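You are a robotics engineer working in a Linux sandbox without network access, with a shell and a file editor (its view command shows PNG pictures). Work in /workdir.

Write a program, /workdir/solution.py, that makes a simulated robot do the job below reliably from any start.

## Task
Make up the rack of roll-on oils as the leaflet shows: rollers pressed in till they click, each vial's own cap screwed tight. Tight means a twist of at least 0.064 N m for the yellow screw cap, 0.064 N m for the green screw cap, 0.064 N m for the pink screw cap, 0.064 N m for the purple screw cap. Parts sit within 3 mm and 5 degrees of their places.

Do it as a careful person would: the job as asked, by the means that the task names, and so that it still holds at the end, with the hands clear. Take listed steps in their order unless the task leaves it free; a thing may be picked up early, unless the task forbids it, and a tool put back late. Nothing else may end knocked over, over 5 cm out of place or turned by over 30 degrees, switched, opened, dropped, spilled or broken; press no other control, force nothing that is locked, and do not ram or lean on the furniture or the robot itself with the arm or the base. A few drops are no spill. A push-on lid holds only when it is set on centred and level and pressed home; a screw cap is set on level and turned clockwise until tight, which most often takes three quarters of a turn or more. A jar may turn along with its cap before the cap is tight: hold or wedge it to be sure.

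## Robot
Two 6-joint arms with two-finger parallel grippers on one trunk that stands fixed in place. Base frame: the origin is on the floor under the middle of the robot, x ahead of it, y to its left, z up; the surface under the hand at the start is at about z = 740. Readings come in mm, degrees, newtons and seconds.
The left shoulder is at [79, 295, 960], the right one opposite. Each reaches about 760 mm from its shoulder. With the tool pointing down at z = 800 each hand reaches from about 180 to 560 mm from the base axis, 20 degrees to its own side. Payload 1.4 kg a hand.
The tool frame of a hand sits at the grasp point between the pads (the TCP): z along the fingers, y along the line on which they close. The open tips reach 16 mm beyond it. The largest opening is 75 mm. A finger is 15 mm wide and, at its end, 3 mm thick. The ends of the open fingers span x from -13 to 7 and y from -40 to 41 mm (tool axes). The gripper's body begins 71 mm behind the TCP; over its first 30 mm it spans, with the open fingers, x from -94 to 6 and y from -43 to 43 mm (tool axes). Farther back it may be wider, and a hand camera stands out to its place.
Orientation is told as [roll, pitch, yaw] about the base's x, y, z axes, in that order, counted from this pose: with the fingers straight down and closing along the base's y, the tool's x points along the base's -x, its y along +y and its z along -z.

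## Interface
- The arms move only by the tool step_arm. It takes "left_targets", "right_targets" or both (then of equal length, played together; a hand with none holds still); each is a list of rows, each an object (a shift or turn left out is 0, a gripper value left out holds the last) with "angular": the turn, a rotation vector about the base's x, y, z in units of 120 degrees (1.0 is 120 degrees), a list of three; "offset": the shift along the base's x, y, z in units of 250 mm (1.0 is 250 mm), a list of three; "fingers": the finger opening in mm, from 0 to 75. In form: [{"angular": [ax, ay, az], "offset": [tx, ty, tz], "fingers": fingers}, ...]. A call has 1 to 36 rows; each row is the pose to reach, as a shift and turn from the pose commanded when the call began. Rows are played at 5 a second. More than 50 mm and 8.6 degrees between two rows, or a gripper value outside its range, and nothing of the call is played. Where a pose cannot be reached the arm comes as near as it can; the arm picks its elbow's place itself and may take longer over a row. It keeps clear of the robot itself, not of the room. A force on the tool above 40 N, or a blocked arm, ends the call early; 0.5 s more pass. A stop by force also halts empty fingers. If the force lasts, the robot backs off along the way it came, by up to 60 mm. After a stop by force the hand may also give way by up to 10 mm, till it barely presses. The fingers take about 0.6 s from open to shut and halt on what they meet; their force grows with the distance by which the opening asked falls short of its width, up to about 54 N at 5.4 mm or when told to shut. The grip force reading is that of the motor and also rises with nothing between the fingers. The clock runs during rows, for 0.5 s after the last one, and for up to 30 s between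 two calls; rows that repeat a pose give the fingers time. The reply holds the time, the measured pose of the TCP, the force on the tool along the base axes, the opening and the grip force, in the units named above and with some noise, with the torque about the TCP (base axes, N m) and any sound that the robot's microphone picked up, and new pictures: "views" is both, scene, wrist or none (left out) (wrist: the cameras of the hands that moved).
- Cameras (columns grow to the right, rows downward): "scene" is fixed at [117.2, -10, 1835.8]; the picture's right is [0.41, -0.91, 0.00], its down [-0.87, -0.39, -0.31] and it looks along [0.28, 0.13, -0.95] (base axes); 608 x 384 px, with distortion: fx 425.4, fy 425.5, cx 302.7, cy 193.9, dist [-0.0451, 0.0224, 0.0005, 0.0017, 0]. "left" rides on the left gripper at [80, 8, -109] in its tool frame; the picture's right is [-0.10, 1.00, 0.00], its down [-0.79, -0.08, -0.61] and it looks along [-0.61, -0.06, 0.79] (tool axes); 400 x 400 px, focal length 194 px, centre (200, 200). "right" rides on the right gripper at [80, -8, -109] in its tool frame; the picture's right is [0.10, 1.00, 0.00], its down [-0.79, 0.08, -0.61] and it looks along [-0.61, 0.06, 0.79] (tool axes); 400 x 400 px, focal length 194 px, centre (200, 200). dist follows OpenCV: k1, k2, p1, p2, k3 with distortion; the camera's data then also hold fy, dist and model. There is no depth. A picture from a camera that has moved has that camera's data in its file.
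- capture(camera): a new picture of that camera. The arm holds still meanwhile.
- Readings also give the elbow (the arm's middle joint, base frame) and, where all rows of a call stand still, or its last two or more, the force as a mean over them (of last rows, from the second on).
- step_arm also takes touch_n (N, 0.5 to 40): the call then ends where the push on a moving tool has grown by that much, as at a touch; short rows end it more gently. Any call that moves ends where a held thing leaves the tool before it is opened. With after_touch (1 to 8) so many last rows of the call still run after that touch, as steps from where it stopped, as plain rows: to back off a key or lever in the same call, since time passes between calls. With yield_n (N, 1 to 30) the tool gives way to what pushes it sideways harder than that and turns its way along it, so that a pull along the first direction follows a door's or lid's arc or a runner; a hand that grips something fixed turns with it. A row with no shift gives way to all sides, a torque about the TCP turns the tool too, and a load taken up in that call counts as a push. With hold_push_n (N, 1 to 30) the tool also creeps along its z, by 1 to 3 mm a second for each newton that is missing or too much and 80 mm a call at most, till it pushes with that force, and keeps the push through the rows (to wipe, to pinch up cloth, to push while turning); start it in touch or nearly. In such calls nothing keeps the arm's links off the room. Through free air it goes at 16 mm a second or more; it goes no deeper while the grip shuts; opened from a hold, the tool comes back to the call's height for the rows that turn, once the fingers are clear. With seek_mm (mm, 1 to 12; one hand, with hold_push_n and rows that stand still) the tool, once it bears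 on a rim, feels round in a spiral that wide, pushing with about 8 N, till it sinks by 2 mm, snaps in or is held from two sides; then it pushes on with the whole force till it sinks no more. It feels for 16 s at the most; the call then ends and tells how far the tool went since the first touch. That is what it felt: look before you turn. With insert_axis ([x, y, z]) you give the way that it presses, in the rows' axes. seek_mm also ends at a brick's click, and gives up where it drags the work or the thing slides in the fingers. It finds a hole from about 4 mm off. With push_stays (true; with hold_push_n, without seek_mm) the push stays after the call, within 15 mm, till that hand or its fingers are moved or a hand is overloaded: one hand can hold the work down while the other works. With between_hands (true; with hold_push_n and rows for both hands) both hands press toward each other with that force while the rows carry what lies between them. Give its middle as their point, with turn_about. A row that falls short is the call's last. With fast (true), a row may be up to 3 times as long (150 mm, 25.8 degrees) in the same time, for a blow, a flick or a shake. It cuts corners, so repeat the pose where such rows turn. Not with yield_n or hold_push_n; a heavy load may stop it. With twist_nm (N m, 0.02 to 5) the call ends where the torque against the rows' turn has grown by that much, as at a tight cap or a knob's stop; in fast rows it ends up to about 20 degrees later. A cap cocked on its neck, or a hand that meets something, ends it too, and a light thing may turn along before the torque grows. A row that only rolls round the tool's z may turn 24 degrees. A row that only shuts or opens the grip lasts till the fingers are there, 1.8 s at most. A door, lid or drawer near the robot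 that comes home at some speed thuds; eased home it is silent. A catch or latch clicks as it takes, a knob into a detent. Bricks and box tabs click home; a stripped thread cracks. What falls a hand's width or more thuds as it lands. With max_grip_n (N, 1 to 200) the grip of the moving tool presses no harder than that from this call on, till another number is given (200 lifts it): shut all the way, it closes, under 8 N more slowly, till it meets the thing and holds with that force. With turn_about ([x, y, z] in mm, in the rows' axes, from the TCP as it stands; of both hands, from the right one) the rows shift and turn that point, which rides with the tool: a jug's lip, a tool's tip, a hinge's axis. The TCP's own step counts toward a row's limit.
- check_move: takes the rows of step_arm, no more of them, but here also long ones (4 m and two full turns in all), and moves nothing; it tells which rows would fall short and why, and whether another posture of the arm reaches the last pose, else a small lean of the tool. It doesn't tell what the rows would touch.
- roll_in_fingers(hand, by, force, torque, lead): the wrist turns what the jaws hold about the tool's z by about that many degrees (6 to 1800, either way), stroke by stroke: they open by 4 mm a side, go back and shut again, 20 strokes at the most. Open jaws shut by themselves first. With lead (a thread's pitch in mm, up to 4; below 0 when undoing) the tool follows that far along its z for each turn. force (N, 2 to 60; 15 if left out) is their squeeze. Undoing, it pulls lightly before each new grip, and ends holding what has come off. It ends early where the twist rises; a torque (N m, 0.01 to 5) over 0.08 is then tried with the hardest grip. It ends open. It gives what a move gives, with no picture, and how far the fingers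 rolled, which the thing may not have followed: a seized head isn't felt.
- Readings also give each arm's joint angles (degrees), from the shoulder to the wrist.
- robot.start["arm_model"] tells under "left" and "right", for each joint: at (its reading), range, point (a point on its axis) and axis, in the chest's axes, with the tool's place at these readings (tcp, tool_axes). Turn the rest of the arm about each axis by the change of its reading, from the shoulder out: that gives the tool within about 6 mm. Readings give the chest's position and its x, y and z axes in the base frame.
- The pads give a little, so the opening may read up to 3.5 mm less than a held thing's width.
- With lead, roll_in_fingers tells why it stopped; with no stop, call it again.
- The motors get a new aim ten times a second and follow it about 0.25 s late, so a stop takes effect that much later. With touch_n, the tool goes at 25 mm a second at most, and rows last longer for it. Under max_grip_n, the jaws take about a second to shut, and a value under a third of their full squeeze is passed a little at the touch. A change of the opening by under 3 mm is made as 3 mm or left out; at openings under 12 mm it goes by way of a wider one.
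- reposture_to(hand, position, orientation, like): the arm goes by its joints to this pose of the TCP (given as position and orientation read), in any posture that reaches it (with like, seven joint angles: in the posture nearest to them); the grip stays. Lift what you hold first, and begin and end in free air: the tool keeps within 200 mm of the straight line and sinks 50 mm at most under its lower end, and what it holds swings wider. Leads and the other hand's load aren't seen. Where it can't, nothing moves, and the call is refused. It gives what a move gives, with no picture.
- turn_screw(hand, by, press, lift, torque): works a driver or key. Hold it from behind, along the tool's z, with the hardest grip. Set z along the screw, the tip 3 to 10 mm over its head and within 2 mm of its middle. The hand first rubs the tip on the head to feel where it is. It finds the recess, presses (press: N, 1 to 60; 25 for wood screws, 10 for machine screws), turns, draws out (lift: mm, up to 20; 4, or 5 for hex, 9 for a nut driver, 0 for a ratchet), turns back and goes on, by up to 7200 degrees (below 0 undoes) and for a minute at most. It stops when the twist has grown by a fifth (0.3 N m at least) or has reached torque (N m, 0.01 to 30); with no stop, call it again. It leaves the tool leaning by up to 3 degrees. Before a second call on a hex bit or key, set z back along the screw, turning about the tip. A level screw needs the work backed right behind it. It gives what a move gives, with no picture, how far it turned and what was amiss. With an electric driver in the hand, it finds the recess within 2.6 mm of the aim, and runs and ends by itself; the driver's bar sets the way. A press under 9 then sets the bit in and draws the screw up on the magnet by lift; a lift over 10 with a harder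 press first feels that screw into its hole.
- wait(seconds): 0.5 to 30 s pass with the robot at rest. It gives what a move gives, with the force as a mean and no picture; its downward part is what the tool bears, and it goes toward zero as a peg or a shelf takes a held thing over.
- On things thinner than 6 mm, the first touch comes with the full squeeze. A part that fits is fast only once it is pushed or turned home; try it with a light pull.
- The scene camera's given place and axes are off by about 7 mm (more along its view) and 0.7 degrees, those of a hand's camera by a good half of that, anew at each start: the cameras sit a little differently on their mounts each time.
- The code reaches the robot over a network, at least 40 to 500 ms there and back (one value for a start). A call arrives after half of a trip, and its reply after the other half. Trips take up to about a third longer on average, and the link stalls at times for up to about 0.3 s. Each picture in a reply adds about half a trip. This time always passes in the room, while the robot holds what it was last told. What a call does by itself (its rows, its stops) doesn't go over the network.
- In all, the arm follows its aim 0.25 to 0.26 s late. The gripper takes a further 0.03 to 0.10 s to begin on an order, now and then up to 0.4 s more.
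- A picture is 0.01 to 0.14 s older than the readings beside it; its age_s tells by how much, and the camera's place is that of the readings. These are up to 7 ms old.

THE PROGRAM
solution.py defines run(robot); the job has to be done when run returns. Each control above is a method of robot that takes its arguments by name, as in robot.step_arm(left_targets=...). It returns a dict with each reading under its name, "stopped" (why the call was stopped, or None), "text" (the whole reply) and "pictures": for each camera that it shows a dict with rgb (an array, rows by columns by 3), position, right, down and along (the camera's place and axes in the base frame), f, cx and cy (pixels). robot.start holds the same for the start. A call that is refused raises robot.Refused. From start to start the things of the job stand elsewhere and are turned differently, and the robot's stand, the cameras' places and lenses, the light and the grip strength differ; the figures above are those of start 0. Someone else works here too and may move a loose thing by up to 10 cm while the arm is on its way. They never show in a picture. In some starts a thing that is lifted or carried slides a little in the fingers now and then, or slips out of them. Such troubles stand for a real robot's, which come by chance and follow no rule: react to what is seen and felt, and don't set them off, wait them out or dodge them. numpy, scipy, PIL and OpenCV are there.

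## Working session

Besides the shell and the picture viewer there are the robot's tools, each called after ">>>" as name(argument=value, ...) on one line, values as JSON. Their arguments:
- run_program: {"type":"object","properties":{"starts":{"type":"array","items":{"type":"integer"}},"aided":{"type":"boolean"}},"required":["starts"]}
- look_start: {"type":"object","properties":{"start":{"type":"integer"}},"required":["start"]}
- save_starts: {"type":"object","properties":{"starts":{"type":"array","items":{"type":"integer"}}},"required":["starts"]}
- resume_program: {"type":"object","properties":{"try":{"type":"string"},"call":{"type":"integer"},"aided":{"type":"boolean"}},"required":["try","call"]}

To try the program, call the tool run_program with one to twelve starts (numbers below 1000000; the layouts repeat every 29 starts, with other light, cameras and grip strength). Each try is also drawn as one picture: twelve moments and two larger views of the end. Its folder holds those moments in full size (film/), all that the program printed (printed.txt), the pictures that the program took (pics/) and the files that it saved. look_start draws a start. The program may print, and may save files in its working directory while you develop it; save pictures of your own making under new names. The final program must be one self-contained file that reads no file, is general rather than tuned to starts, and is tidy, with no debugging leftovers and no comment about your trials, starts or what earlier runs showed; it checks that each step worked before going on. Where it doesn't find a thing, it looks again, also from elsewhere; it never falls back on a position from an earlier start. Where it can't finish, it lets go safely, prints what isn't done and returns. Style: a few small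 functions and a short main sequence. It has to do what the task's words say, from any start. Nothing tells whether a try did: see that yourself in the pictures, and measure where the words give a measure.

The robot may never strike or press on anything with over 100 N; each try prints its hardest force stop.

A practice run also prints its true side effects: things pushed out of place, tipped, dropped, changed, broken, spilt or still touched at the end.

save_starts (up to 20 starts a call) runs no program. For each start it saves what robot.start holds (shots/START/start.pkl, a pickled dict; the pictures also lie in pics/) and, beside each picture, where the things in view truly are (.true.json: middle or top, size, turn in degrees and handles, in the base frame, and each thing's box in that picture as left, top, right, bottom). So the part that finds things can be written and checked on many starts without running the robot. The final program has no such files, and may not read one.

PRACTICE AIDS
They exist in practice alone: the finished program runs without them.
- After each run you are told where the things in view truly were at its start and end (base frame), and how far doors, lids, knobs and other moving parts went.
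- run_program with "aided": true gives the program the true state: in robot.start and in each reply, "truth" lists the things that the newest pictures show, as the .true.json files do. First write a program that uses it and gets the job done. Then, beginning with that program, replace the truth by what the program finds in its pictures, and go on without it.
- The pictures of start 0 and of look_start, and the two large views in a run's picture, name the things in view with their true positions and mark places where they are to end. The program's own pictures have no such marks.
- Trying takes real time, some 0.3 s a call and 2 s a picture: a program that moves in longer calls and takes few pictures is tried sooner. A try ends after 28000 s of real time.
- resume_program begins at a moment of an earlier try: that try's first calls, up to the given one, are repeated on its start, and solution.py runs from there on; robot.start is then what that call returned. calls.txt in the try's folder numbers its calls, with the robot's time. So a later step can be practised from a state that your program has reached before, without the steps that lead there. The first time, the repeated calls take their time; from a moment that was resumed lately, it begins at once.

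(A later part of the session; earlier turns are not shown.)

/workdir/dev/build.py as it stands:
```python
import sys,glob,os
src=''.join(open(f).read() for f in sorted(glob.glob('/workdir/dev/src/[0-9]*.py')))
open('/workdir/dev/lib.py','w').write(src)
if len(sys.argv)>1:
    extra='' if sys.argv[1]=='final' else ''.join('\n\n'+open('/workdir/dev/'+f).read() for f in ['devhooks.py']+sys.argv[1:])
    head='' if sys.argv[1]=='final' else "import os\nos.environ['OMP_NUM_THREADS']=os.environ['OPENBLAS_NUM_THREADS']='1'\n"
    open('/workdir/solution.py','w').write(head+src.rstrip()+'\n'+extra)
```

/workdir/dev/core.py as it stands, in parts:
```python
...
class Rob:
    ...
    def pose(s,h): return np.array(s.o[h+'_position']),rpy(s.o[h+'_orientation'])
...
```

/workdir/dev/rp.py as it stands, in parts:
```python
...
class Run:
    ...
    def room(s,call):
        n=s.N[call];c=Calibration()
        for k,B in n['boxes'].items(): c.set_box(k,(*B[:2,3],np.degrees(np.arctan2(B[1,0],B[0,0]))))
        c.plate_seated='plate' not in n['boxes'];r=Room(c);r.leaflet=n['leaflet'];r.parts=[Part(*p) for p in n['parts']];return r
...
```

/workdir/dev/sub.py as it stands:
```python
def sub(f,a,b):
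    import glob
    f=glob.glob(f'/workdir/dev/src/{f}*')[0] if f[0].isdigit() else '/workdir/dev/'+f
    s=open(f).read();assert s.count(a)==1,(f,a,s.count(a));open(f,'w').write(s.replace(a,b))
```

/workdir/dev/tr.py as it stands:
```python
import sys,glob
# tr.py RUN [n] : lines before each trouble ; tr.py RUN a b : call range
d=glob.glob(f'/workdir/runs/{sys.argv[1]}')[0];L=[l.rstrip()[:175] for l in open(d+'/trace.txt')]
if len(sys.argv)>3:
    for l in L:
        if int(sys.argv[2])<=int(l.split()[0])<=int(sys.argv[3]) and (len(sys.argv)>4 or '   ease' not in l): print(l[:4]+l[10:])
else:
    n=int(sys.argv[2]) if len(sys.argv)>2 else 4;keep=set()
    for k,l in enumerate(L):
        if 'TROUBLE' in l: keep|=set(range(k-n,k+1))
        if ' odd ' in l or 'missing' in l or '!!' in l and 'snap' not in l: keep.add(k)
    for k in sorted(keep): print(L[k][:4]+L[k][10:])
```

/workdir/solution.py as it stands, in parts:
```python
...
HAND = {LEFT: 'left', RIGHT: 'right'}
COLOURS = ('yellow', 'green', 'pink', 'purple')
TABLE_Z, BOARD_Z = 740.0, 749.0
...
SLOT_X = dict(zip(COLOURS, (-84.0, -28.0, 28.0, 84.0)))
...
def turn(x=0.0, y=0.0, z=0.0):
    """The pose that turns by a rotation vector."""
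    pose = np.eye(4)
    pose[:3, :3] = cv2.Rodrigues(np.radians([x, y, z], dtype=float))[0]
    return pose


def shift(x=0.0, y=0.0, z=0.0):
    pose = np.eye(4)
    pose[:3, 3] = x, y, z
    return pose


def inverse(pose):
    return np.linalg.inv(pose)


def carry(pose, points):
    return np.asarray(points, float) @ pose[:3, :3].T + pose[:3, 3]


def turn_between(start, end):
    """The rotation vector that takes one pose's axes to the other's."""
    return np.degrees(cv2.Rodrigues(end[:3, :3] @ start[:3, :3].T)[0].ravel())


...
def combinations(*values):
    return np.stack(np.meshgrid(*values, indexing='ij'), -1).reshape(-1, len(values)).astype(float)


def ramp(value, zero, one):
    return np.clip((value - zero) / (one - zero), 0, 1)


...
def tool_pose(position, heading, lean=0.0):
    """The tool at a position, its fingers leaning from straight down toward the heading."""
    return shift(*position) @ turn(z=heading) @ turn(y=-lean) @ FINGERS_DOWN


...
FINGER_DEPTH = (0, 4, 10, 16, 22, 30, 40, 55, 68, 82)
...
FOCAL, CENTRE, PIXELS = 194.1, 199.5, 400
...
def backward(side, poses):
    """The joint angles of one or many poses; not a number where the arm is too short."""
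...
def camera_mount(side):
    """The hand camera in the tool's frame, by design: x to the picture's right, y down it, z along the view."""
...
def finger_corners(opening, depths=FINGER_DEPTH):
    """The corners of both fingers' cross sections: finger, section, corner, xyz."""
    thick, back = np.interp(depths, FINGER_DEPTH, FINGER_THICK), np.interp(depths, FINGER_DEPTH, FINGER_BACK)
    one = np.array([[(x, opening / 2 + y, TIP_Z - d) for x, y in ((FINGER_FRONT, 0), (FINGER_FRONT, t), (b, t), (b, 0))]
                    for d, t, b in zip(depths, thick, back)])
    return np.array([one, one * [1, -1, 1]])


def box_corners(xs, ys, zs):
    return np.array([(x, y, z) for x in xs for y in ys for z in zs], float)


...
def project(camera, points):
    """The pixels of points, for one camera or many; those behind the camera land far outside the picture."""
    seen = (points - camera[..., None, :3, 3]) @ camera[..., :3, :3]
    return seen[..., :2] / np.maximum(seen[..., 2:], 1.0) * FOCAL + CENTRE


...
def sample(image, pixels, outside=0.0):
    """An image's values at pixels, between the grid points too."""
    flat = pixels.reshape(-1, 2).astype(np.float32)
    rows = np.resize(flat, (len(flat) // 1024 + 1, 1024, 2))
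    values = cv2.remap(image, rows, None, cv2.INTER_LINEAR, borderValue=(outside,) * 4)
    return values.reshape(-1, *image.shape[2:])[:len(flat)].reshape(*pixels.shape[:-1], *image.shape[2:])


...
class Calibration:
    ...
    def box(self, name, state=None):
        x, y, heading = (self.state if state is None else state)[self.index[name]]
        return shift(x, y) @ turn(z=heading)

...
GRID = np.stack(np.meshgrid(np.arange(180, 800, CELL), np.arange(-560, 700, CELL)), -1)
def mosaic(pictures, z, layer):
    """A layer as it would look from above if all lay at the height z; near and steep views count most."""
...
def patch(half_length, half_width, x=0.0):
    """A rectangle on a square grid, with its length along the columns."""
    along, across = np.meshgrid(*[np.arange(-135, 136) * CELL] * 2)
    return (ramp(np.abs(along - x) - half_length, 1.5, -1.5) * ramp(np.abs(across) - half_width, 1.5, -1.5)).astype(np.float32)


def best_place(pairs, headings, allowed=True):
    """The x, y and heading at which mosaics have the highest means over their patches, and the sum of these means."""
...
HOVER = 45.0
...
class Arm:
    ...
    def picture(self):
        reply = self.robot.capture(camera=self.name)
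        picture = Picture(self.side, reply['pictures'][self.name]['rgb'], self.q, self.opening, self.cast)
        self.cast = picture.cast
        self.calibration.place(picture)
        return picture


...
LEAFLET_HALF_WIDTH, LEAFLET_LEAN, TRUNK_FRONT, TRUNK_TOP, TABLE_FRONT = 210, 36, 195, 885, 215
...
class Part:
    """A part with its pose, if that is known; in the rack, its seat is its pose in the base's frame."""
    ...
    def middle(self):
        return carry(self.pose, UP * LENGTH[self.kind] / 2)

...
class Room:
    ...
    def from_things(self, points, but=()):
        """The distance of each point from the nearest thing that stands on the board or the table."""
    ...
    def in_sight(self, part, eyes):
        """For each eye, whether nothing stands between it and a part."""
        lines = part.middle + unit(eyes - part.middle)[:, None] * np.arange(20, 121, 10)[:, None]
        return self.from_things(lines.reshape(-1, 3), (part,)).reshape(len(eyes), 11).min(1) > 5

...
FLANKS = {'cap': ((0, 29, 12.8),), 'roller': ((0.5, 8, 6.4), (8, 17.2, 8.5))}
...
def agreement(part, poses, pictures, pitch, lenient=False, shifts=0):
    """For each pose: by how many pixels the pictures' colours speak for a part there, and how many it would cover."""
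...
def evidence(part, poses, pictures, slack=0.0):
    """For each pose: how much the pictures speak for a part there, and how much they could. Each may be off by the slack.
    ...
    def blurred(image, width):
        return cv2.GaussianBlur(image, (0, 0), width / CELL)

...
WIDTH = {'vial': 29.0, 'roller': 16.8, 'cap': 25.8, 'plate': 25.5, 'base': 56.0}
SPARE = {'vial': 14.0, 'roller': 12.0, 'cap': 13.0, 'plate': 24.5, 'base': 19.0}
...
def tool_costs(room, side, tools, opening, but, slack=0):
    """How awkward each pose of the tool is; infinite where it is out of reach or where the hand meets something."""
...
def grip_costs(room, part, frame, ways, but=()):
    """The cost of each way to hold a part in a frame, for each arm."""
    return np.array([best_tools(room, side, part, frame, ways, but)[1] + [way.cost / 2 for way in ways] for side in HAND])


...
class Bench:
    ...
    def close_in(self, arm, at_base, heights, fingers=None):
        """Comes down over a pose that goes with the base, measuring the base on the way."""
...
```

```bash
cd /workdir/dev; cat src/40_calibration.py
```

```text
# ---------------------------------------------------------------- calibration

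# Mean and spread of what makes the tool and its camera lie elsewhere than the motors say.
ARM_TERMS = {'zero': ([0] * 6, [0.7, 0.8, 0.8, 4, 2.5, 4]),
             'sag': ([0, 0.1, 0.05, 0.6, 0.5, 0], [0.001, 0.15, 0.15, 0.3, 0.3, 0.001]),
             'play': ([0] * 6, [0.12, 0.07, 0.07, 0.12, 0.12, 0.12]),
             'stand': ([0, 0, -2, 0, -0.95, 0], [2, 3, 3, 0.2, 0.3, 0.001]),
             'tip': ([0] * 3, [1, 1, 3]),
             'mount': ([0] * 6, [4, 4, 5, 0.3, 0.3, 0.3])}
STAND_PER_WRIST_ZERO = 4.6
UNKNOWN_PLACE = (30.0, 30.0, 8.0)


@dataclass
class Edges:
    """Points on a thing's edges, in its own frame, with their direction and the way to the layer's side."""
    owner: str
    layer: str
    points: np.ndarray
    along: np.ndarray
    toward: np.ndarray


def straight_edges(owner, layer, segments, spacing):
    """Edges along segments, each given as start, end and the way to the layer's side."""
    rows = []
    for start, end, toward in segments:
        count = max(1, int(np.linalg.norm(end - start) / spacing))
        rows += [(start + (end - start) * (k + 0.5) / count, unit(end - start), toward) for k in range(count)]
    return Edges(owner, layer, *np.array(rows, float).transpose(1, 0, 2))


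def box_edges(name, eye, plate_seated):
    """Where a box meets the board's colour, as seen from a point in the box's frame."""
    length, width, foot, top = BOXES[name]
    corners = np.array([(length, width, 0), (-length, width, 0), (-length, -width, 0), (length, -width, 0)], float)
    outward = np.array([(0, 1, 0), (-1, 0, 0), (0, -1, 0), (1, 0, 0)], float)
    ahead = ((eye - corners) * outward).sum(1)
    faces_eye, segments = ahead > 0, []
    for k in range(4):
        level = UP * (foot if faces_eye[k] and name != 'board' else top)
        if name == 'base' and plate_seated:
            inset = (length, width, 0) @ np.abs(outward[k]) - (*BOXES['plate'][:2], 0) @ np.abs(outward[k])
            if -ahead[k] * (RACK_TOP - top) > inset * (eye[2] - top):
                level = UP * RACK_TOP - inset * outward[k]
        segments.append((corners[k] + level, corners[(k + 1) % 4] + level, outward[k] * (-1 if name == 'board' else 1)))
        if name != 'board' and faces_eye[k] != faces_eye[k - 1]:
            segments.append((corners[k] + UP * foot, corners[k] + UP * top, outward[k if faces_eye[k] else k - 1] * 1e-3
                             + outward[k - 1 if faces_eye[k] else k]))
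    return straight_edges(name, 'board', segments, 9 if name == 'board' else 5)


def plate_edges(eye):
    """The long edges of the plate in the base: its top where it faces away from the eye, else the gap at the base's rim."""
    length, width = BOXES['plate'][:2]
    segments = []
    for sign in (1, -1):
        y, z = (width + 0.6, BOXES['base'][3]) if sign * eye[1] > width else (width - 0.6, RACK_TOP)
        segments.append((np.array([-length, sign * y, z]), np.array([length, sign * y, z]), (0, -sign, 0)))
    return straight_edges('base', 'plate', segments, 7)


def dot_edges(colour, eye):
    """The part of a coloured dot's rim that shows over the walls of the empty base."""
    outward = ring(12)
    points = np.array([SLOT_X[colour], 0, FLOOR_Z]) + DOT_RADIUS * outward
    at_rim = points + (eye - points) * (BOXES['base'][3] - FLOOR_Z) / (eye[2] - FLOOR_Z)
    shown = (np.abs(at_rim[:, :2]) < (102, 20)).all(1)
    return Edges('base', colour, points[shown], np.cross(UP, outward)[shown], -outward[shown])


def finger_edges(opening):
    """The outline of the open fingers' ends, as their own camera sees it."""
    segments = []
    for sign, finger in zip((1, -1), finger_corners(opening, FINGER_DEPTH[:6]) + [0, 0, 0]):
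        inward, gap = np.array([0.0, -sign, 0]), np.array([0, 0.3 * sign, 0])
        segments += [(a[1], b[1], inward) for a, b in zip(finger, finger[1:])]
        segments += [(a[3] + gap, b[3] + gap, -inward) for a, b in zip(finger, finger[1:])]
        segments += [(finger[0, 0] + gap, finger[0, 3] + gap, -inward), (finger[0, 0], finger[0, 1], -UP)]
    return straight_edges('tool', 'dark', segments, 2)


class Calibration:
    """A Kalman filter on both arms' errors and on the places of the boxes, fed with the edges in pictures."""

    def __init__(self):
        terms = {(side, name): term for side in HAND for name, term in ARM_TERMS.items()}
        terms.update({name: ([0, 0, 0], UNKNOWN_PLACE) for name in BOXES})
        ends = np.cumsum([len(mean) for mean, _ in terms.values()])
        self.index = {key: np.arange(end - len(terms[key][0]), end) for key, end in zip(terms, ends)}
        self.state = np.concatenate([mean for mean, _ in terms.values()]).astype(float)
        root = np.diag(np.concatenate([spread for _, spread in terms.values()]))
        for side in HAND:
            root[self.index[side, 'stand'][0]] += STAND_PER_WRIST_ZERO * root[self.index[side, 'zero'][3]]
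        self.covariance = root @ root.T
        self.last_q = {}
        self.boxes = set()
        self.plate_seated = False

    def stand(self, side, state):
        error = state[self.index[side, 'stand']]
        return shift(*shoulder(side) + error[:3]) @ turn(*error[3:]) @ shift(*-shoulder(side))

    def drift(self, side, poses, state=None):
        """The part of the joints' errors that acts like a shifted stand. It grows as the arm is stretched out."""
        small = self.stand(side, (self.state if state is None else state) / 1000)
        return np.nan_to_num(backward(side, small @ poses) - backward(side, poses)) * 1000

    def tool(self, side, q, levers=None, state=None):
        """The tool's true pose at the readings q."""
        state = self.state if state is None else state
        zero, play, sag, tip = (state[self.index[side, name]] for name in ('zero', 'play', 'sag', 'tip'))
        q = q + zero + play + sag * (weight_levers(side, q) if levers is None else levers)
        return forward(side, q + self.drift(side, forward(side, q)[0], state))[0] @ shift(*tip)

    def mount(self, side, state=None):
        error = (self.state if state is None else state)[self.index[side, 'mount']]
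        return shift(*error[:3]) @ turn(*error[3:]) @ camera_mount(side)

    def rough_readings(self, side, poses):
        poses = inverse(self.stand(side, self.state)) @ poses @ shift(*-self.state[self.index[side, 'tip']])
        return backward(side, poses) - self.state[self.index[side, 'zero']]

    def readings(self, side, pose):
        """The readings at which the tool truly has this pose."""
        aim = pose
        for _ in range(4):
            q = self.rough_readings(side, aim)
            if np.isnan(q).any():
                raise Trouble('a pose is out of reach')
            aim = pose @ inverse(self.tool(side, q)) @ aim
        return q

    def leeway(self, side, poses):
        """How many degrees each pose keeps from the nearest end of a joint and from a straight arm; below 0 out of reach."""
        true, read = backward(side, poses), self.rough_readings(side, poses)
        room = np.minimum(np.minimum(true, read) - JOINT_LOW, JOINT_HIGH - np.maximum(true, read)).min(-1)
        bent = read[..., 2] - 22 - np.linalg.norm(self.state[self.index[side, 'stand']][:2])
        return np.nan_to_num(np.minimum(room, bent), nan=-90.0)

    def box(self, name, state=None):
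        x, y, heading = (self.state if state is None else state)[self.index[name]]
        return shift(x, y) @ turn(z=heading)

    def set_box(self, name, place, spread=(5, 5, 2)):
        """Starts afresh with a box at x, y and heading."""
        index = self.index[name]
        self.state[index] = place
        self.covariance[index, :] = self.covariance[:, index] = 0
        self.covariance[index, index] = np.square(spread)
        self.boxes.add(name)

    def loosen(self, name, spread):
        self.covariance[self.index[name], self.index[name]] += np.square(spread)

    def moved(self, side, q):
        """The joints' play is forgotten as the arm moves on."""
        travel = np.abs(q - self.last_q.get(side, q + 90))
        kept = np.ones(len(self.state))
        index = self.index[side, 'play']
        kept[index] = np.exp(-travel / 2 - travel.max() / 30)
        self.state *= kept
        self.covariance *= np.outer(kept, kept)
        self.covariance[index, index] += (1 - kept[index] ** 2) * np.square(ARM_TERMS['play'][1])
        self.last_q[side] = q

    def place(self, picture, margin=2):
        tool = self.tool(picture.side, picture.q, picture.levers)
        picture.place(tool, tool @ self.mount(picture.side), margin)

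    def views(self, picture, owners, state):
        """The picture's camera in the frame of each owner."""
        mount = self.mount(picture.side, state)
        camera = self.tool(picture.side, picture.q, picture.levers, state) @ mount
        return {owner: mount if owner == 'tool' else inverse(self.box(owner, state)) @ camera for owner in owners}

    def match(self, picture, owners, span):
        """For each owner: its edge points that were found in the picture, their pixels and normals."""
        views, matches = self.views(picture, owners, self.state), []
        for owner, view in views.items():
            eye = view[:3, 3]
            groups = [finger_edges(picture.opening) if owner == 'tool' else box_edges(owner, eye, self.plate_seated)]
            if owner == 'base':
                groups += [plate_edges(eye)] if self.plate_seated else [dot_edges(colour, eye) for colour in COLOURS]
            for edges in groups:
                pixels = project(view, edges.points)
                shown = ((pixels > 4) & (pixels < PIXELS - 5)).all(1)
                if shown.sum() < 2:
                    continue
                points, pixels = edges.points[shown], pixels[shown]
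                normals = unit(project(view, points + 0.1 * edges.along[shown]) - pixels) @ [[0, -1], [1, 0]]
                normals *= np.sign(((project(view, points + 0.1 * edges.toward[shown]) - pixels) * normals).sum(1))[:, None]
                found, sound = find_edges(picture, picture.layers[edges.layer], pixels, normals, span)
                if owner != 'tool':
                    sound &= sample(picture.free, found) > 0.99
                matches.append((owner, points[sound], found[sound], normals[sound]))
        return matches

    def misfit(self, picture, matches, state):
        views = self.views(picture, {owner for owner, *_ in matches}, state)
        return np.concatenate([np.zeros(0)] + [((project(views[owner], points) - found) * normals).sum(1)
                                               for owner, points, found, normals in matches])

    def solve(self, prior, measures, scale):
        """One robust Gauss-Newton step on measures, each a function of the state and the indices that it uses."""
        information = np.linalg.inv(self.covariance)
        gradient = information @ (self.state - prior)
        for measure, used in measures:
            misfit = measure(self.state)
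            slopes = np.array([measure(self.state + 1e-3 * np.eye(len(self.state))[k]) - misfit for k in used]) * 1e3
            weighted = slopes / (1 + (misfit / scale) ** 2) ** 2 / (2 * scale) ** 2
            information[np.ix_(used, used)] += weighted @ slopes.T
            gradient[used] += weighted @ misfit
        self.state = self.state - np.linalg.solve(information, gradient)
        return np.linalg.inv(information)

    def used(self, side, owners):
        return np.concatenate([self.index[side, name] for name in ARM_TERMS] + [self.index[o] for o in owners if o != 'tool'])

    def learn(self, picture, owners, spans=(6, 3, 2)):
        """Takes in a picture. Tells for each box how many edge points fit along its sides and at its ends."""
        self.moved(picture.side, picture.q)
        prior = self.state.copy()
        for span in spans:
            self.place(picture, int(span / 2) + 2)
            matches = self.match(picture, owners, span)
            measure = (lambda state: self.misfit(picture, matches, state), self.used(picture.side, owners))
            covariance = self.solve(prior, [measure], span / 3)
        self.covariance = (covariance + covariance.T) / 2
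        self.place(picture)
        support = {name: np.zeros(2) for name in BOXES}
        for match in matches:
            if match[0] in BOXES:
                at_end = np.abs(match[1][np.abs(self.misfit(picture, [match], self.state)) < 1, 0]) > BOXES[match[0]][0] - 8
                support[match[0]] += (~at_end).sum(), at_end.sum()
        return support

    def find_fingers(self, pictures):
        """Finds where a camera sits from the open fingers, which alone stay sharp in the mean of its pictures."""
        last = pictures[-1]
        mean = Picture(last.side, np.mean([picture.rgb for picture in pictures], 0), last.q, last.opening, last.cast)
        edges, shifts = finger_edges(last.opening), combinations(*[np.arange(-21, 21.1, 1.5)] * 3)
        inner, outer = (sample(mean.light, project(camera_mount(last.side), edges.points + step * edges.toward - shifts[:, None]))
                        for step in (1, -1))
        self.state[self.index[last.side, 'mount'][:3]] = shifts[np.argmax(np.minimum(outer - inner, 0.5).sum(1))]
        self.learn(mean, ['tool'], (4, 2, 2))

    def find_board(self, pictures):
        """A first rough calibration that lays the green area's outline in all pictures on one rectangle."""
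        for picture in pictures:
            self.place(picture, 12)
        green, wood = (mosaic(pictures, BOARD_Z, layer) for layer in ('board', 'wood'))
        place, score = best_place([(green - wood, patch(340, 120)), (wood - green, patch(380, 160) - patch(340, 120))],
                                  range(-105, -74, 3))
        if score < 0.5:
            raise Trouble('the board is not in view')
        self.set_box('board', place, UNKNOWN_PLACE)
        outlines = [board_outline(picture, self.box('board')) for picture in pictures]

        def off_outline(picture, outline):
            def measure(state):
                points = on_level(self.views(picture, ['board'], state)['board'], outline, BOARD_Z)
                return (np.abs(points[:, :2]) - BOXES['board'][:2]).max(1)
            return measure, self.used(picture.side, ['board'])

        prior = self.state.copy()
        for scale in (40, 25, 15, 8, 5, 3, 2):
            self.solve(prior, [off_outline(p, o) for p, o in zip(pictures, outlines)], scale)


def board_outline(picture, board):
    """Pixels on the outer border of the board's colour."""
    green = cv2.morphologyEx(((picture.layers['board'] > 0.5) * picture.free).astype(np.uint8), cv2.MORPH_OPEN, np.ones((5, 5)))
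    contours = [c[:, 0] for c in cv2.findContours(green, cv2.RETR_EXTERNAL, cv2.CHAIN_APPROX_NONE)[0] if cv2.contourArea(c) > 400]
    view = inverse(board) @ picture.camera
    contours = [c for c in contours if (np.abs(on_level(view, c, BOARD_Z)[:, :2]) < (400, 180)).all(1).mean() > 0.8]
    if not contours:
        return np.zeros((0, 2))
    pixels = np.concatenate(contours)
    hull = np.zeros_like(green)
    paint(hull, pixels)
    outer = grow(1 - hull, 2) * (1 - grow(np.pad(1 - picture.free[1:-1, 1:-1], 1, constant_values=1), 4))
    return pixels[outer[pixels[:, 1], pixels[:, 0]] > 0][::4].astype(float)


# ---------------------------------------------------------------- finding the boxes

CELL = 3.0
GRID = np.stack(np.meshgrid(np.arange(180, 800, CELL), np.arange(-560, 700, CELL)), -1)


def mosaic(pictures, z, layer):
    """A layer as it would look from above if all lay at the height z; near and steep views count most."""
    points = np.dstack([GRID, np.full(GRID.shape[:2], z)])
    total, weights = 0, 0.02
    for picture in pictures:
        pixels = project(picture.camera, points)
        weight = sample(picture.free, pixels) * unit(picture.camera[:3, 3] - points)[..., 2] ** 4
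        total, weights = total + weight * sample(picture.layers[layer], pixels), weights + weight
    return (total / weights).astype(np.float32)


def patch(half_length, half_width, x=0.0):
    """A rectangle on a square grid, with its length along the columns."""
    along, across = np.meshgrid(*[np.arange(-135, 136) * CELL] * 2)
    return (ramp(np.abs(along - x) - half_length, 1.5, -1.5) * ramp(np.abs(across) - half_width, 1.5, -1.5)).astype(np.float32)


def best_place(pairs, headings, allowed=True):
    """The x, y and heading at which mosaics have the highest means over their patches, and the sum of these means."""
    reach = 1 + int(max(np.hypot(*(np.argwhere(shape) - 135).T).max() for _, shape in pairs))
    best = (None, -np.inf)
    for heading in headings:
        matrix = cv2.getRotationMatrix2D((135, 135), -heading, 1) + [[0, 0, reach - 135]] * 2
        score = sum(cv2.filter2D(image, -1, cv2.warpAffine(shape, matrix, (2 * reach + 1,) * 2) / shape.sum(),
                                 borderType=cv2.BORDER_CONSTANT) for image, shape in pairs)
        cell = np.unravel_index(np.argmax(np.where(allowed, score, -9)), score.shape)
        if score[cell] > best[1]:
            best = ((*GRID[cell], heading), score[cell])
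    return best


def search_box(calibration, name, pictures):
    """The rough place of the base, the plate or the block, and how well the pictures agree with it."""
    length, width, foot, top = BOXES[name]
    level = 0.4 * foot + 0.6 * top
    green, own = mosaic(pictures, level, 'board'), mosaic(pictures, level, 'plate' if name == 'plate' else 'wood')
    pairs = [(own - green, patch(length, width)), (0.5 * green - 0.5 * own, patch(length + 14, width + 14) - patch(length + 3, width + 3))]
    headings = np.arange(0, 180, 4)
    if name == 'base' and calibration.plate_seated:
        pairs.append((mosaic(pictures, RACK_TOP, 'plate'), patch(*BOXES['plate'][:2])))
        headings = headings - 88 + calibration.state[calibration.index['base'][2]]
    elif name == 'base':
        pairs += [(0.5 * mosaic(pictures, FLOOR_Z, colour), patch(10, 10, x)) for colour, x in SLOT_X.items()]
        headings = np.arange(0, 360, 4)
    on_board = carry(inverse(calibration.box('board')), np.dstack([GRID, GRID[..., 0]]))
    allowed = (np.abs(on_board[..., :2]) < ((290, 100) if name == 'block' else (350, 140))).all(-1)
    if calibration.plate_seated:
        allowed &= np.linalg.norm(GRID - calibration.box(name)[:2, 3], axis=-1) < 125
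    return best_place(pairs, headings, allowed)


def search_leaflet(pictures):
    """The frame of the leaflet's foot, with y toward its back."""
    white, wood = (mosaic(pictures, TABLE_Z + 2, layer) for layer in ('white', 'wood'))
    behind, before = (np.roll(patch(LEAFLET_HALF_WIDTH, 12), rows, 0) for rows in (4, -4))
    x, y, heading = best_place([(white - wood, behind), (wood - white, before)], np.arange(-110, -69, 1.5), GRID[..., 0] > 600)[0]
    return shift(x, y) @ turn(z=heading)
```

```bash
cd /workdir/dev; awk 'length>130{print FILENAME": "FNR": "length}' src/*.py | wc -l;  awk 'length>120' src/*.py | wc -l; python3 tr.py 037_start138 60 112 | cut -c1-150
```

```text
19
74
  63   load 24.5 true-est in tool [1.  0.1 3.4] T1/1
  63   look base [97. 27.] err [0.7 0.6]
  65   load 24.5 true-est in tool [ 0.4 -0.9  4.2] T0/0
  65   look base [67. 20.] err [0.7 1. ]
  65   AIM ERROR plate [1.  0.1] z -4.2 target [-0.7 -1. ]
  70   load 24.5 true-est in tool [0.8 0.2 3.9] T1/0
  70   look base [99. 27.] err [0.1 0.1]
  72   load 24.5 true-est in tool [0.4 0.6 4.3] T2/0
  72   look base [67. 21.] err [ 0.1 -0.1]
  72   AIM ERROR plate [0.5 0.5] z -4.3 target [-0.1  0.1]
  75 TROUBLE the plate does not drop into the base.
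  83   release plate [547.2 192.5 753.2]
```

```bash
cd /workdir/dev; awk 'length>128{print FILENAME":"FNR": "$0}' src/*.py | cut -c5-; cat sub.py
```

```text
40_calibration.py:243:         inner, outer = (sample(mean.light, project(camera_mount(last.side), edges.points + step * edges.toward - shifts[:, None]))
40_calibration.py:274:     contours = [c[:, 0] for c in cv2.findContours(green, cv2.RETR_EXTERNAL, cv2.CHAIN_APPROX_NONE)[0] if cv2.contourArea(c) > 400]
40_calibration.py:328:     pairs = [(own - green, patch(length, width)), (0.5 * green - 0.5 * own, patch(length + 14, width + 14) - patch(length + 3, width + 3))]
40_calibration.py:347:     x, y, heading = best_place([(white - wood, behind), (wood - white, before)], np.arange(-110, -69, 1.5), GRID[..., 0] > 600)[0]
50_arm.py:24:         count = int(max(np.linalg.norm(end[:3, 3] - start[:3, 3]) / step, np.linalg.norm(turn_between(start, end)) / degrees)) + 1
60_room.py:76:         self.parts = [Part(kind, 'white' if kind == 'roller' else colour) for kind in ('cap', 'vial', 'roller') for colour in COLOURS]
60_room.py:105:         dots = (inverse(self.calibration.box('board')) @ bases)[..., :2, :] @ np.array([(x, 0, 0, 1) for x in SLOT_X.values()]).T
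65_parts.py:4: SURFACES = {'vial': (('oil', 0, 2, 12.5, 2), ('oil', 12.5, 2, 12.5, 30.5), ('band', 14.6, 30.5, 14.6, 52.5), ('oil', 12.5, 51, 0, 51)),
65_parts.py:5:             'cap': (('dim', 0, 0, 10.5, 0), ('plain', 10.5, 0, 12.9, 0), ('plain', 12.9, 0, 12.9, 29), ('plain', 12.9, 29, 0, 29)),
65_parts.py:6:             'roller': (('plain', 0, 0, 6.4, 0), ('plain', 6.6, 0, 6.6, 8), ('plain', 6.6, 8, 8.4, 8), ('plain', 8.4, 8, 8.4, 16.5),
65_parts.py:83:             angle = np.arctan2(eyes[..., 1], eyes[..., 0]) + sign * np.arccos(radius / np.hypot(eyes[..., 0], eyes[..., 1]).clip(radius))
65_parts.py:87:     hidden = np.any([(np.hypot(x, y) < radius - 0.1) & (z > foot + 0.05) & (z < top - 0.05) for foot, top, radius in FLANKS[kind]], (0, 3)).T
65_parts.py:116:         votes = np.einsum('pskc,cpk->ps', sample(picture.edges, pixels[:, None] + shifts[:, None]), [doubled.real, doubled.imag])
65_parts.py:128:     votes, most = np.ravel(agreement(part, poses, pictures, 1.8, lenient=True) if part.kind == 'vial' else evidence(part, poses, pictures, slack))
65_parts.py:232:         bodies.append(carry(room.leaflet @ shift(0, -3, TABLE_Z) @ turn(x=-LEAFLET_LEAN), box_corners((-reach, reach), (0,), (0, 120))))
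65_parts.py:247:     heat = np.max([blurred(image, 0.6 * radius) - blurred(image, 2 * radius) for image in (mosaic(pictures, z, layer) for z in levels)], 0)
68_plan.py:57:     costs[tried] += (np.where((ground > -max(slack, 1.5)) & (things > 2), 10 * ramp(ground, 3, -3) ** 2.5 + 8 * ramp(things, 12, 2) ** 2, np.inf)
68_plan.py:67:     costs = tool_costs(room, side, tools.reshape(-1, 4, 4), ways[0].opening, (part, part.kind, *in_block, *but), 3 * ways[0].loose)
68_plan.py:81:     merit = np.minimum(room.from_things(spots, (part,)), 90) - 0.15 * np.linalg.norm(spots - (330, 0, 760), axis=1) - 999 * ~level
68_plan.py:119:     return places, grip_costs(room, part, shift(*part.middle), ways) + np.array([grip_costs(room, part, place, ways) for place in places])
68_plan.py:142:         axes = np.array([tool_pose((0, 0, 0), heading, lean) for heading, lean in combinations(range(-150, 151, 25), (-25, -5, 15, 35))])
68_plan.py:150:         merit = (np.minimum(np.abs(way @ part.pose[:3, 2]), 0.6) - 4 * np.maximum(nearest, 0.7) - np.linalg.norm(sights, axis=1) / 120
70_job.py:14:     """A part in an arm's fingers: its pose in the tool's frame, the tool's pose when it was taken, and the seat that it is in."""
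70_job.py:70:         views = np.array([shift(z=HOVER + up) @ tool @ shift(z=-back) for up, back in ((70, 0), (45, 35), (25, 45), (25, 0), (0, 0))])
70_job.py:154:         return np.abs(project(camera, part.middle[None]) - CENTRE).max() < 190 and self.room.in_sight(part, camera[None, :3, 3])[0]
70_job.py:278:         """Lowers the load from above the rim, here and there round about, till it sinks in. Gives the tool's pose at the seat."""
70_job.py:292:         self.close_in(arm, lambda: shift(*(part.pose - planned)[:3, 3]) @ sweep[0], (HOVER, 22), WIDTH[part.kind] + SPARE[part.kind])
80_steps.py:189:     for step, lack in ((rack_vial, 'is not in the rack'), (fit_roller, 'has no roller clicked in'), (screw_cap, 'is not capped tight')):
def sub(f,a,b):
    import glob
    f=glob.glob(f'/workdir/dev/src/{f}*')[0] if f[0].isdigit() else '/workdir/dev/'+f
    s=open(f).read();assert s.count(a)==1,(f,a,s.count(a));open(f,'w').write(s.replace(a,b))
```

```bash
cd /workdir/dev; cat > ed3.py <<'EOF'
from sub import sub
sub('40_', """        inner, outer = (sample(mean.light, project(camera_mount(last.side), edges.points + step * edges.toward - shifts[:, None]))
                        for step in (1, -1))
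""", """        points, mount = edges.points - shifts[:, None], camera_mount(last.side)
        inner, outer = (sample(mean.light, project(mount, points + step * edges.toward)) for step in (1, -1))
""")
sub('40_', """    contours = [c[:, 0] for c in cv2.findContours(green, cv2.RETR_EXTERNAL, cv2.CHAIN_APPROX_NONE)[0] if cv2.contourArea(c) > 400]
""", """    contours = cv2.findContours(green, cv2.RETR_EXTERNAL, cv2.CHAIN_APPROX_NONE)[0]
    contours = [c[:, 0] for c in contours if cv2.contourArea(c) > 400]
""")
sub('40_', """    pairs = [(own - green, patch(length, width)), (0.5 * green - 0.5 * own, patch(length + 14, width + 14) - patch(length + 3, width + 3))]
""", """    surround = patch(length + 14, width + 14) - patch(length + 3, width + 3)
    pairs = [(own - green, patch(length, width)), (0.5 * green - 0.5 * own, surround)]
""")
sub('40_', """    x, y, heading = best_place([(white - wood, behind), (wood - white, before)], np.arange(-110, -69, 1.5), GRID[..., 0] > 600)[0]
""", """    pairs = [(white - wood, behind), (wood - white, before)]
    x, y, heading = best_place(pairs, np.arange(-110, -69, 1.5), GRID[..., 0] > 600)[0]
""")
sub('40_', "finger_corners(opening, FINGER_DEPTH[:6]) + [0, 0, 0]):", "finger_corners(opening, FINGER_DEPTH[:6])):")
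sub('50_', """        count = int(max(np.linalg.norm(end[:3, 3] - start[:3, 3]) / step, np.linalg.norm(turn_between(start, end)) / degrees)) + 1
""", """        distance, angle = np.linalg.norm(end[:3, 3] - start[:3, 3]), np.linalg.norm(turn_between(start, end))
        count = int(max(distance / step, angle / degrees)) + 1
""")
sub('60_', """        self.parts = [Part(kind, 'white' if kind == 'roller' else colour) for kind in ('cap', 'vial', 'roller') for colour in COLOURS]
""", """        self.parts = [Part(kind, 'white' if kind == 'roller' else colour)
                      for kind in ('cap', 'vial', 'roller') for colour in COLOURS]
""")
sub('60_', """        dots = (inverse(self.calibration.box('board')) @ bases)[..., :2, :] @ np.array([(x, 0, 0, 1) for x in SLOT_X.values()]).T
""", """        on_board = inverse(self.calibration.box('board')) @ bases
        dots = on_board[..., :2, :] @ np.array([(x, 0, 0, 1) for x in SLOT_X.values()]).T
""")
sub('65_', """SURFACES = {'vial': (('oil', 0, 2, 12.5, 2), ('oil', 12.5, 2, 12.5, 30.5), ('band', 14.6, 30.5, 14.6, 52.5), ('oil', 12.5, 51, 0, 51)),
            'cap': (('dim', 0, 0, 10.5, 0), ('plain', 10.5, 0, 12.9, 0), ('plain', 12.9, 0, 12.9, 29), ('plain', 12.9, 29, 0, 29)),
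            'roller': (('plain', 0, 0, 6.4, 0), ('plain', 6.6, 0, 6.6, 8), ('plain', 6.6, 8, 8.4, 8), ('plain', 8.4, 8, 8.4, 16.5),
                       ('plain', 8.4, 16.5, 5, 18.5), ('dim', 4.6, 18.5, 3.3, 20.7), ('dim', 3.3, 20.7, 0, 22))}
""", """SURFACES = {'vial': (('oil', 0, 2, 12.5, 2), ('oil', 12.5, 2, 12.5, 30.5), ('band', 14.6, 30.5, 14.6, 52.5),
                     ('oil', 12.5, 51, 0, 51)),
            'cap': (('dim', 0, 0, 10.5, 0), ('plain', 10.5, 0, 12.9, 0), ('plain', 12.9, 0, 12.9, 29),
                    ('plain', 12.9, 29, 0, 29)),
            'roller': (('plain', 0, 0, 6.4, 0), ('plain', 6.6, 0, 6.6, 8), ('plain', 6.6, 8, 8.4, 8),
                       ('plain', 8.4, 8, 8.4, 16.5), ('plain', 8.4, 16.5, 5, 18.5), ('dim', 4.6, 18.5, 3.3, 20.7),
                       ('dim', 3.3, 20.7, 0, 22))}
""")
sub('65_', """        for sign in (1, -1):
            angle = np.arctan2(eyes[..., 1], eyes[..., 0]) + sign * np.arccos(radius / np.hypot(eyes[..., 0], eyes[..., 1]).clip(radius))
""", """        aside = np.arccos(radius / np.hypot(eyes[..., 0], eyes[..., 1]).clip(radius))
        for sign in (1, -1):
            angle = np.arctan2(eyes[..., 1], eyes[..., 0]) + sign * aside
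""")
sub('65_', """    hidden = np.any([(np.hypot(x, y) < radius - 0.1) & (z > foot + 0.05) & (z < top - 0.05) for foot, top, radius in FLANKS[kind]], (0, 3)).T
""", """    hidden = np.any([(np.hypot(x, y) < radius - 0.1) & (z > foot + 0.05) & (z < top - 0.05)
                     for foot, top, radius in FLANKS[kind]], (0, 3)).T
""")
sub('65_', """        votes = np.einsum('pskc,cpk->ps', sample(picture.edges, pixels[:, None] + shifts[:, None]), [doubled.real, doubled.imag])
""", """        edges = sample(picture.edges, pixels[:, None] + shifts[:, None])
        votes = np.einsum('pskc,cpk->ps', edges, [doubled.real, doubled.imag])
""")
sub('65_', """    votes, most = np.ravel(agreement(part, poses, pictures, 1.8, lenient=True) if part.kind == 'vial' else evidence(part, poses, pictures, slack))
""", """    votes, most = np.ravel(agreement(part, poses, pictures, 1.8, lenient=True) if part.kind == 'vial'
                           else evidence(part, poses, pictures, slack))
""")
sub('65_', """        reach = LEAFLET_HALF_WIDTH + 5
        bodies.append(carry(room.leaflet @ shift(0, -3, TABLE_Z) @ turn(x=-LEAFLET_LEAN), box_corners((-reach, reach), (0,), (0, 120))))
""", """        reach, face = LEAFLET_HALF_WIDTH + 5, room.leaflet @ shift(0, -3, TABLE_Z) @ turn(x=-LEAFLET_LEAN)
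        bodies.append(carry(face, box_corners((-reach, reach), (0,), (0, 120))))
""")
sub('65_', """    heat = np.max([blurred(image, 0.6 * radius) - blurred(image, 2 * radius) for image in (mosaic(pictures, z, layer) for z in levels)], 0)
""", """    images = [mosaic(pictures, z, layer) for z in levels]
    heat = np.max([blurred(image, 0.6 * radius) - blurred(image, 2 * radius) for image in images], 0)
""")
sub('68_', """    costs[tried] += (np.where((ground > -max(slack, 1.5)) & (things > 2), 10 * ramp(ground, 3, -3) ** 2.5 + 8 * ramp(things, 12, 2) ** 2, np.inf)
""", """    free = (ground > -max(slack, 1.5)) & (things > 2)
    costs[tried] += (np.where(free, 10 * ramp(ground, 3, -3) ** 2.5 + 8 * ramp(things, 12, 2) ** 2, np.inf)
""")
sub('68_', """    costs = tool_costs(room, side, tools.reshape(-1, 4, 4), ways[0].opening, (part, part.kind, *in_block, *but), 3 * ways[0].loose)
""", """    but = (part, part.kind, *in_block, *but)
    costs = tool_costs(room, side, tools.reshape(-1, 4, 4), ways[0].opening, but, 3 * ways[0].loose)
""")
sub('68_', """    merit = np.minimum(room.from_things(spots, (part,)), 90) - 0.15 * np.linalg.norm(spots - (330, 0, 760), axis=1) - 999 * ~level
""", """    far = np.linalg.norm(spots - (330, 0, 760), axis=1)
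    merit = np.minimum(room.from_things(spots, (part,)), 90) - 0.15 * far - 999 * ~level
""")
sub('68_', """    return places, grip_costs(room, part, shift(*part.middle), ways) + np.array([grip_costs(room, part, place, ways) for place in places])
""", """    costs = np.array([grip_costs(room, part, place, ways) for place in places])
    return places, grip_costs(room, part, shift(*part.middle), ways) + costs
""")
sub('68_', """    best = (-np.inf, None, None)
    for hand in HAND:
        axes = np.array([tool_pose((0, 0, 0), heading, lean) for heading, lean in combinations(range(-150, 151, 25), (-25, -5, 15, 35))])
""", """    axes = np.array([tool_pose((0, 0, 0), *angles) for angles in combinations(range(-150, 151, 25), (-25, -5, 15, 35))])
    best = (-np.inf, None, None)
    for hand in HAND:
""")
sub('68_', """        merit = (np.minimum(np.abs(way @ part.pose[:3, 2]), 0.6) - 4 * np.maximum(nearest, 0.7) - np.linalg.norm(sights, axis=1) / 120
                 + 0.25 * (hand == side) - np.abs(backward(hand, tools)[:, 5]) / 400 - 20 * np.maximum(0.5 - way[:, 2], 0))
""", """        merit = (np.minimum(np.abs(way @ part.pose[:3, 2]), 0.6) - 4 * np.maximum(nearest, 0.7)
                 - np.linalg.norm(sights, axis=1) / 120 + 0.25 * (hand == side)
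                 - np.abs(backward(hand, tools)[:, 5]) / 400 - 20 * np.maximum(0.5 - way[:, 2], 0))
""")
sub('70_', '''"""A part in an arm's fingers: its pose in the tool's frame, the tool's pose when it was taken, and the seat that it is in."""''',
 '''"""A part in an arm's fingers: its pose in the tool's frame, the tool's pose when it was taken, the seat it is in."""''')
sub('70_', """        views = np.array([shift(z=HOVER + up) @ tool @ shift(z=-back) for up, back in ((70, 0), (45, 35), (25, 45), (25, 0), (0, 0))])
""", """        views = np.array([shift(z=HOVER + up) @ tool @ shift(z=-back)
                          for up, back in ((70, 0), (45, 35), (25, 45), (25, 0), (0, 0))])
""")
sub('70_', """        return np.abs(project(camera, part.middle[None]) - CENTRE).max() < 190 and self.room.in_sight(part, camera[None, :3, 3])[0]
""", """        off_centre = np.abs(project(camera, part.middle[None]) - CENTRE).max()
        return off_centre < 190 and self.room.in_sight(part, camera[None, :3, 3])[0]
""")
sub('70_', '''"""Lowers the load from above the rim, here and there round about, till it sinks in. Gives the tool's pose at the seat."""''',
 '''"""Lowers the load from above the rim, here and there, till it sinks in. Gives the tool's pose at the seat."""''')
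sub('70_', """        arm, planned = self.arms[side], part.pose
        self.close_in(arm, lambda: shift(*(part.pose - planned)[:3, 3]) @ sweep[0], (HOVER, 22), WIDTH[part.kind] + SPARE[part.kind])
""", """        arm, planned, opening = self.arms[side], part.pose, WIDTH[part.kind] + SPARE[part.kind]
        self.close_in(arm, lambda: shift(*(part.pose - planned)[:3, 3]) @ sweep[0], (HOVER, 22), opening)
""")
sub('80_', """    for step, lack in ((rack_vial, 'is not in the rack'), (fit_roller, 'has no roller clicked in'), (screw_cap, 'is not capped tight')):
""", """    for step, lack in ((rack_vial, 'is not in the rack'), (fit_roller, 'has no roller clicked in'),
                       (screw_cap, 'is not capped tight')):
""")
EOF
python3 ed3.py && python3 build.py final && awk 'length>128' ../solution.py | wc -l; python3 -c "import lib"; python3 -m pyflakes ../solution.py 2>&1 | head; grep -n "print\|open(\|truth" ../solution.py; tail -22 ../solution.py; cp -r src src_038
```

```text
0
python3.13: No module named pyflakes
1919:            print(f'Trouble: {trouble}.')
1935:    print('Not done: ' + '; '.join(undone) + '.' if undone else 'The rack is made up.')
                bench.survey()
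            bench.unsure = False
            step(bench, *details)
            return True
        except (Trouble, bench.refused) as trouble:
            print(f'Trouble: {trouble}.')
            bench.unsure = True
    return False


def run(robot):
    bench = Bench(robot)
    persist(bench, steady_base)
    colours = COLOURS if persist(bench, seat_plate) else ()
    undone = [] if colours else ['the plate is not in the base, and the rack is empty']
    for step, lack in ((rack_vial, 'is not in the rack'), (fit_roller, 'has no roller clicked in'),
                       (screw_cap, 'is not capped tight')):
        done = [colour for colour in colours if persist(bench, step, colour)]
        undone += [f'the {colour} vial {lack}' for colour in colours if colour not in done]
        colours = done
    bench.retire()
    print('Not done: ' + '; '.join(undone) + '.' if undone else 'The rack is made up.')
```

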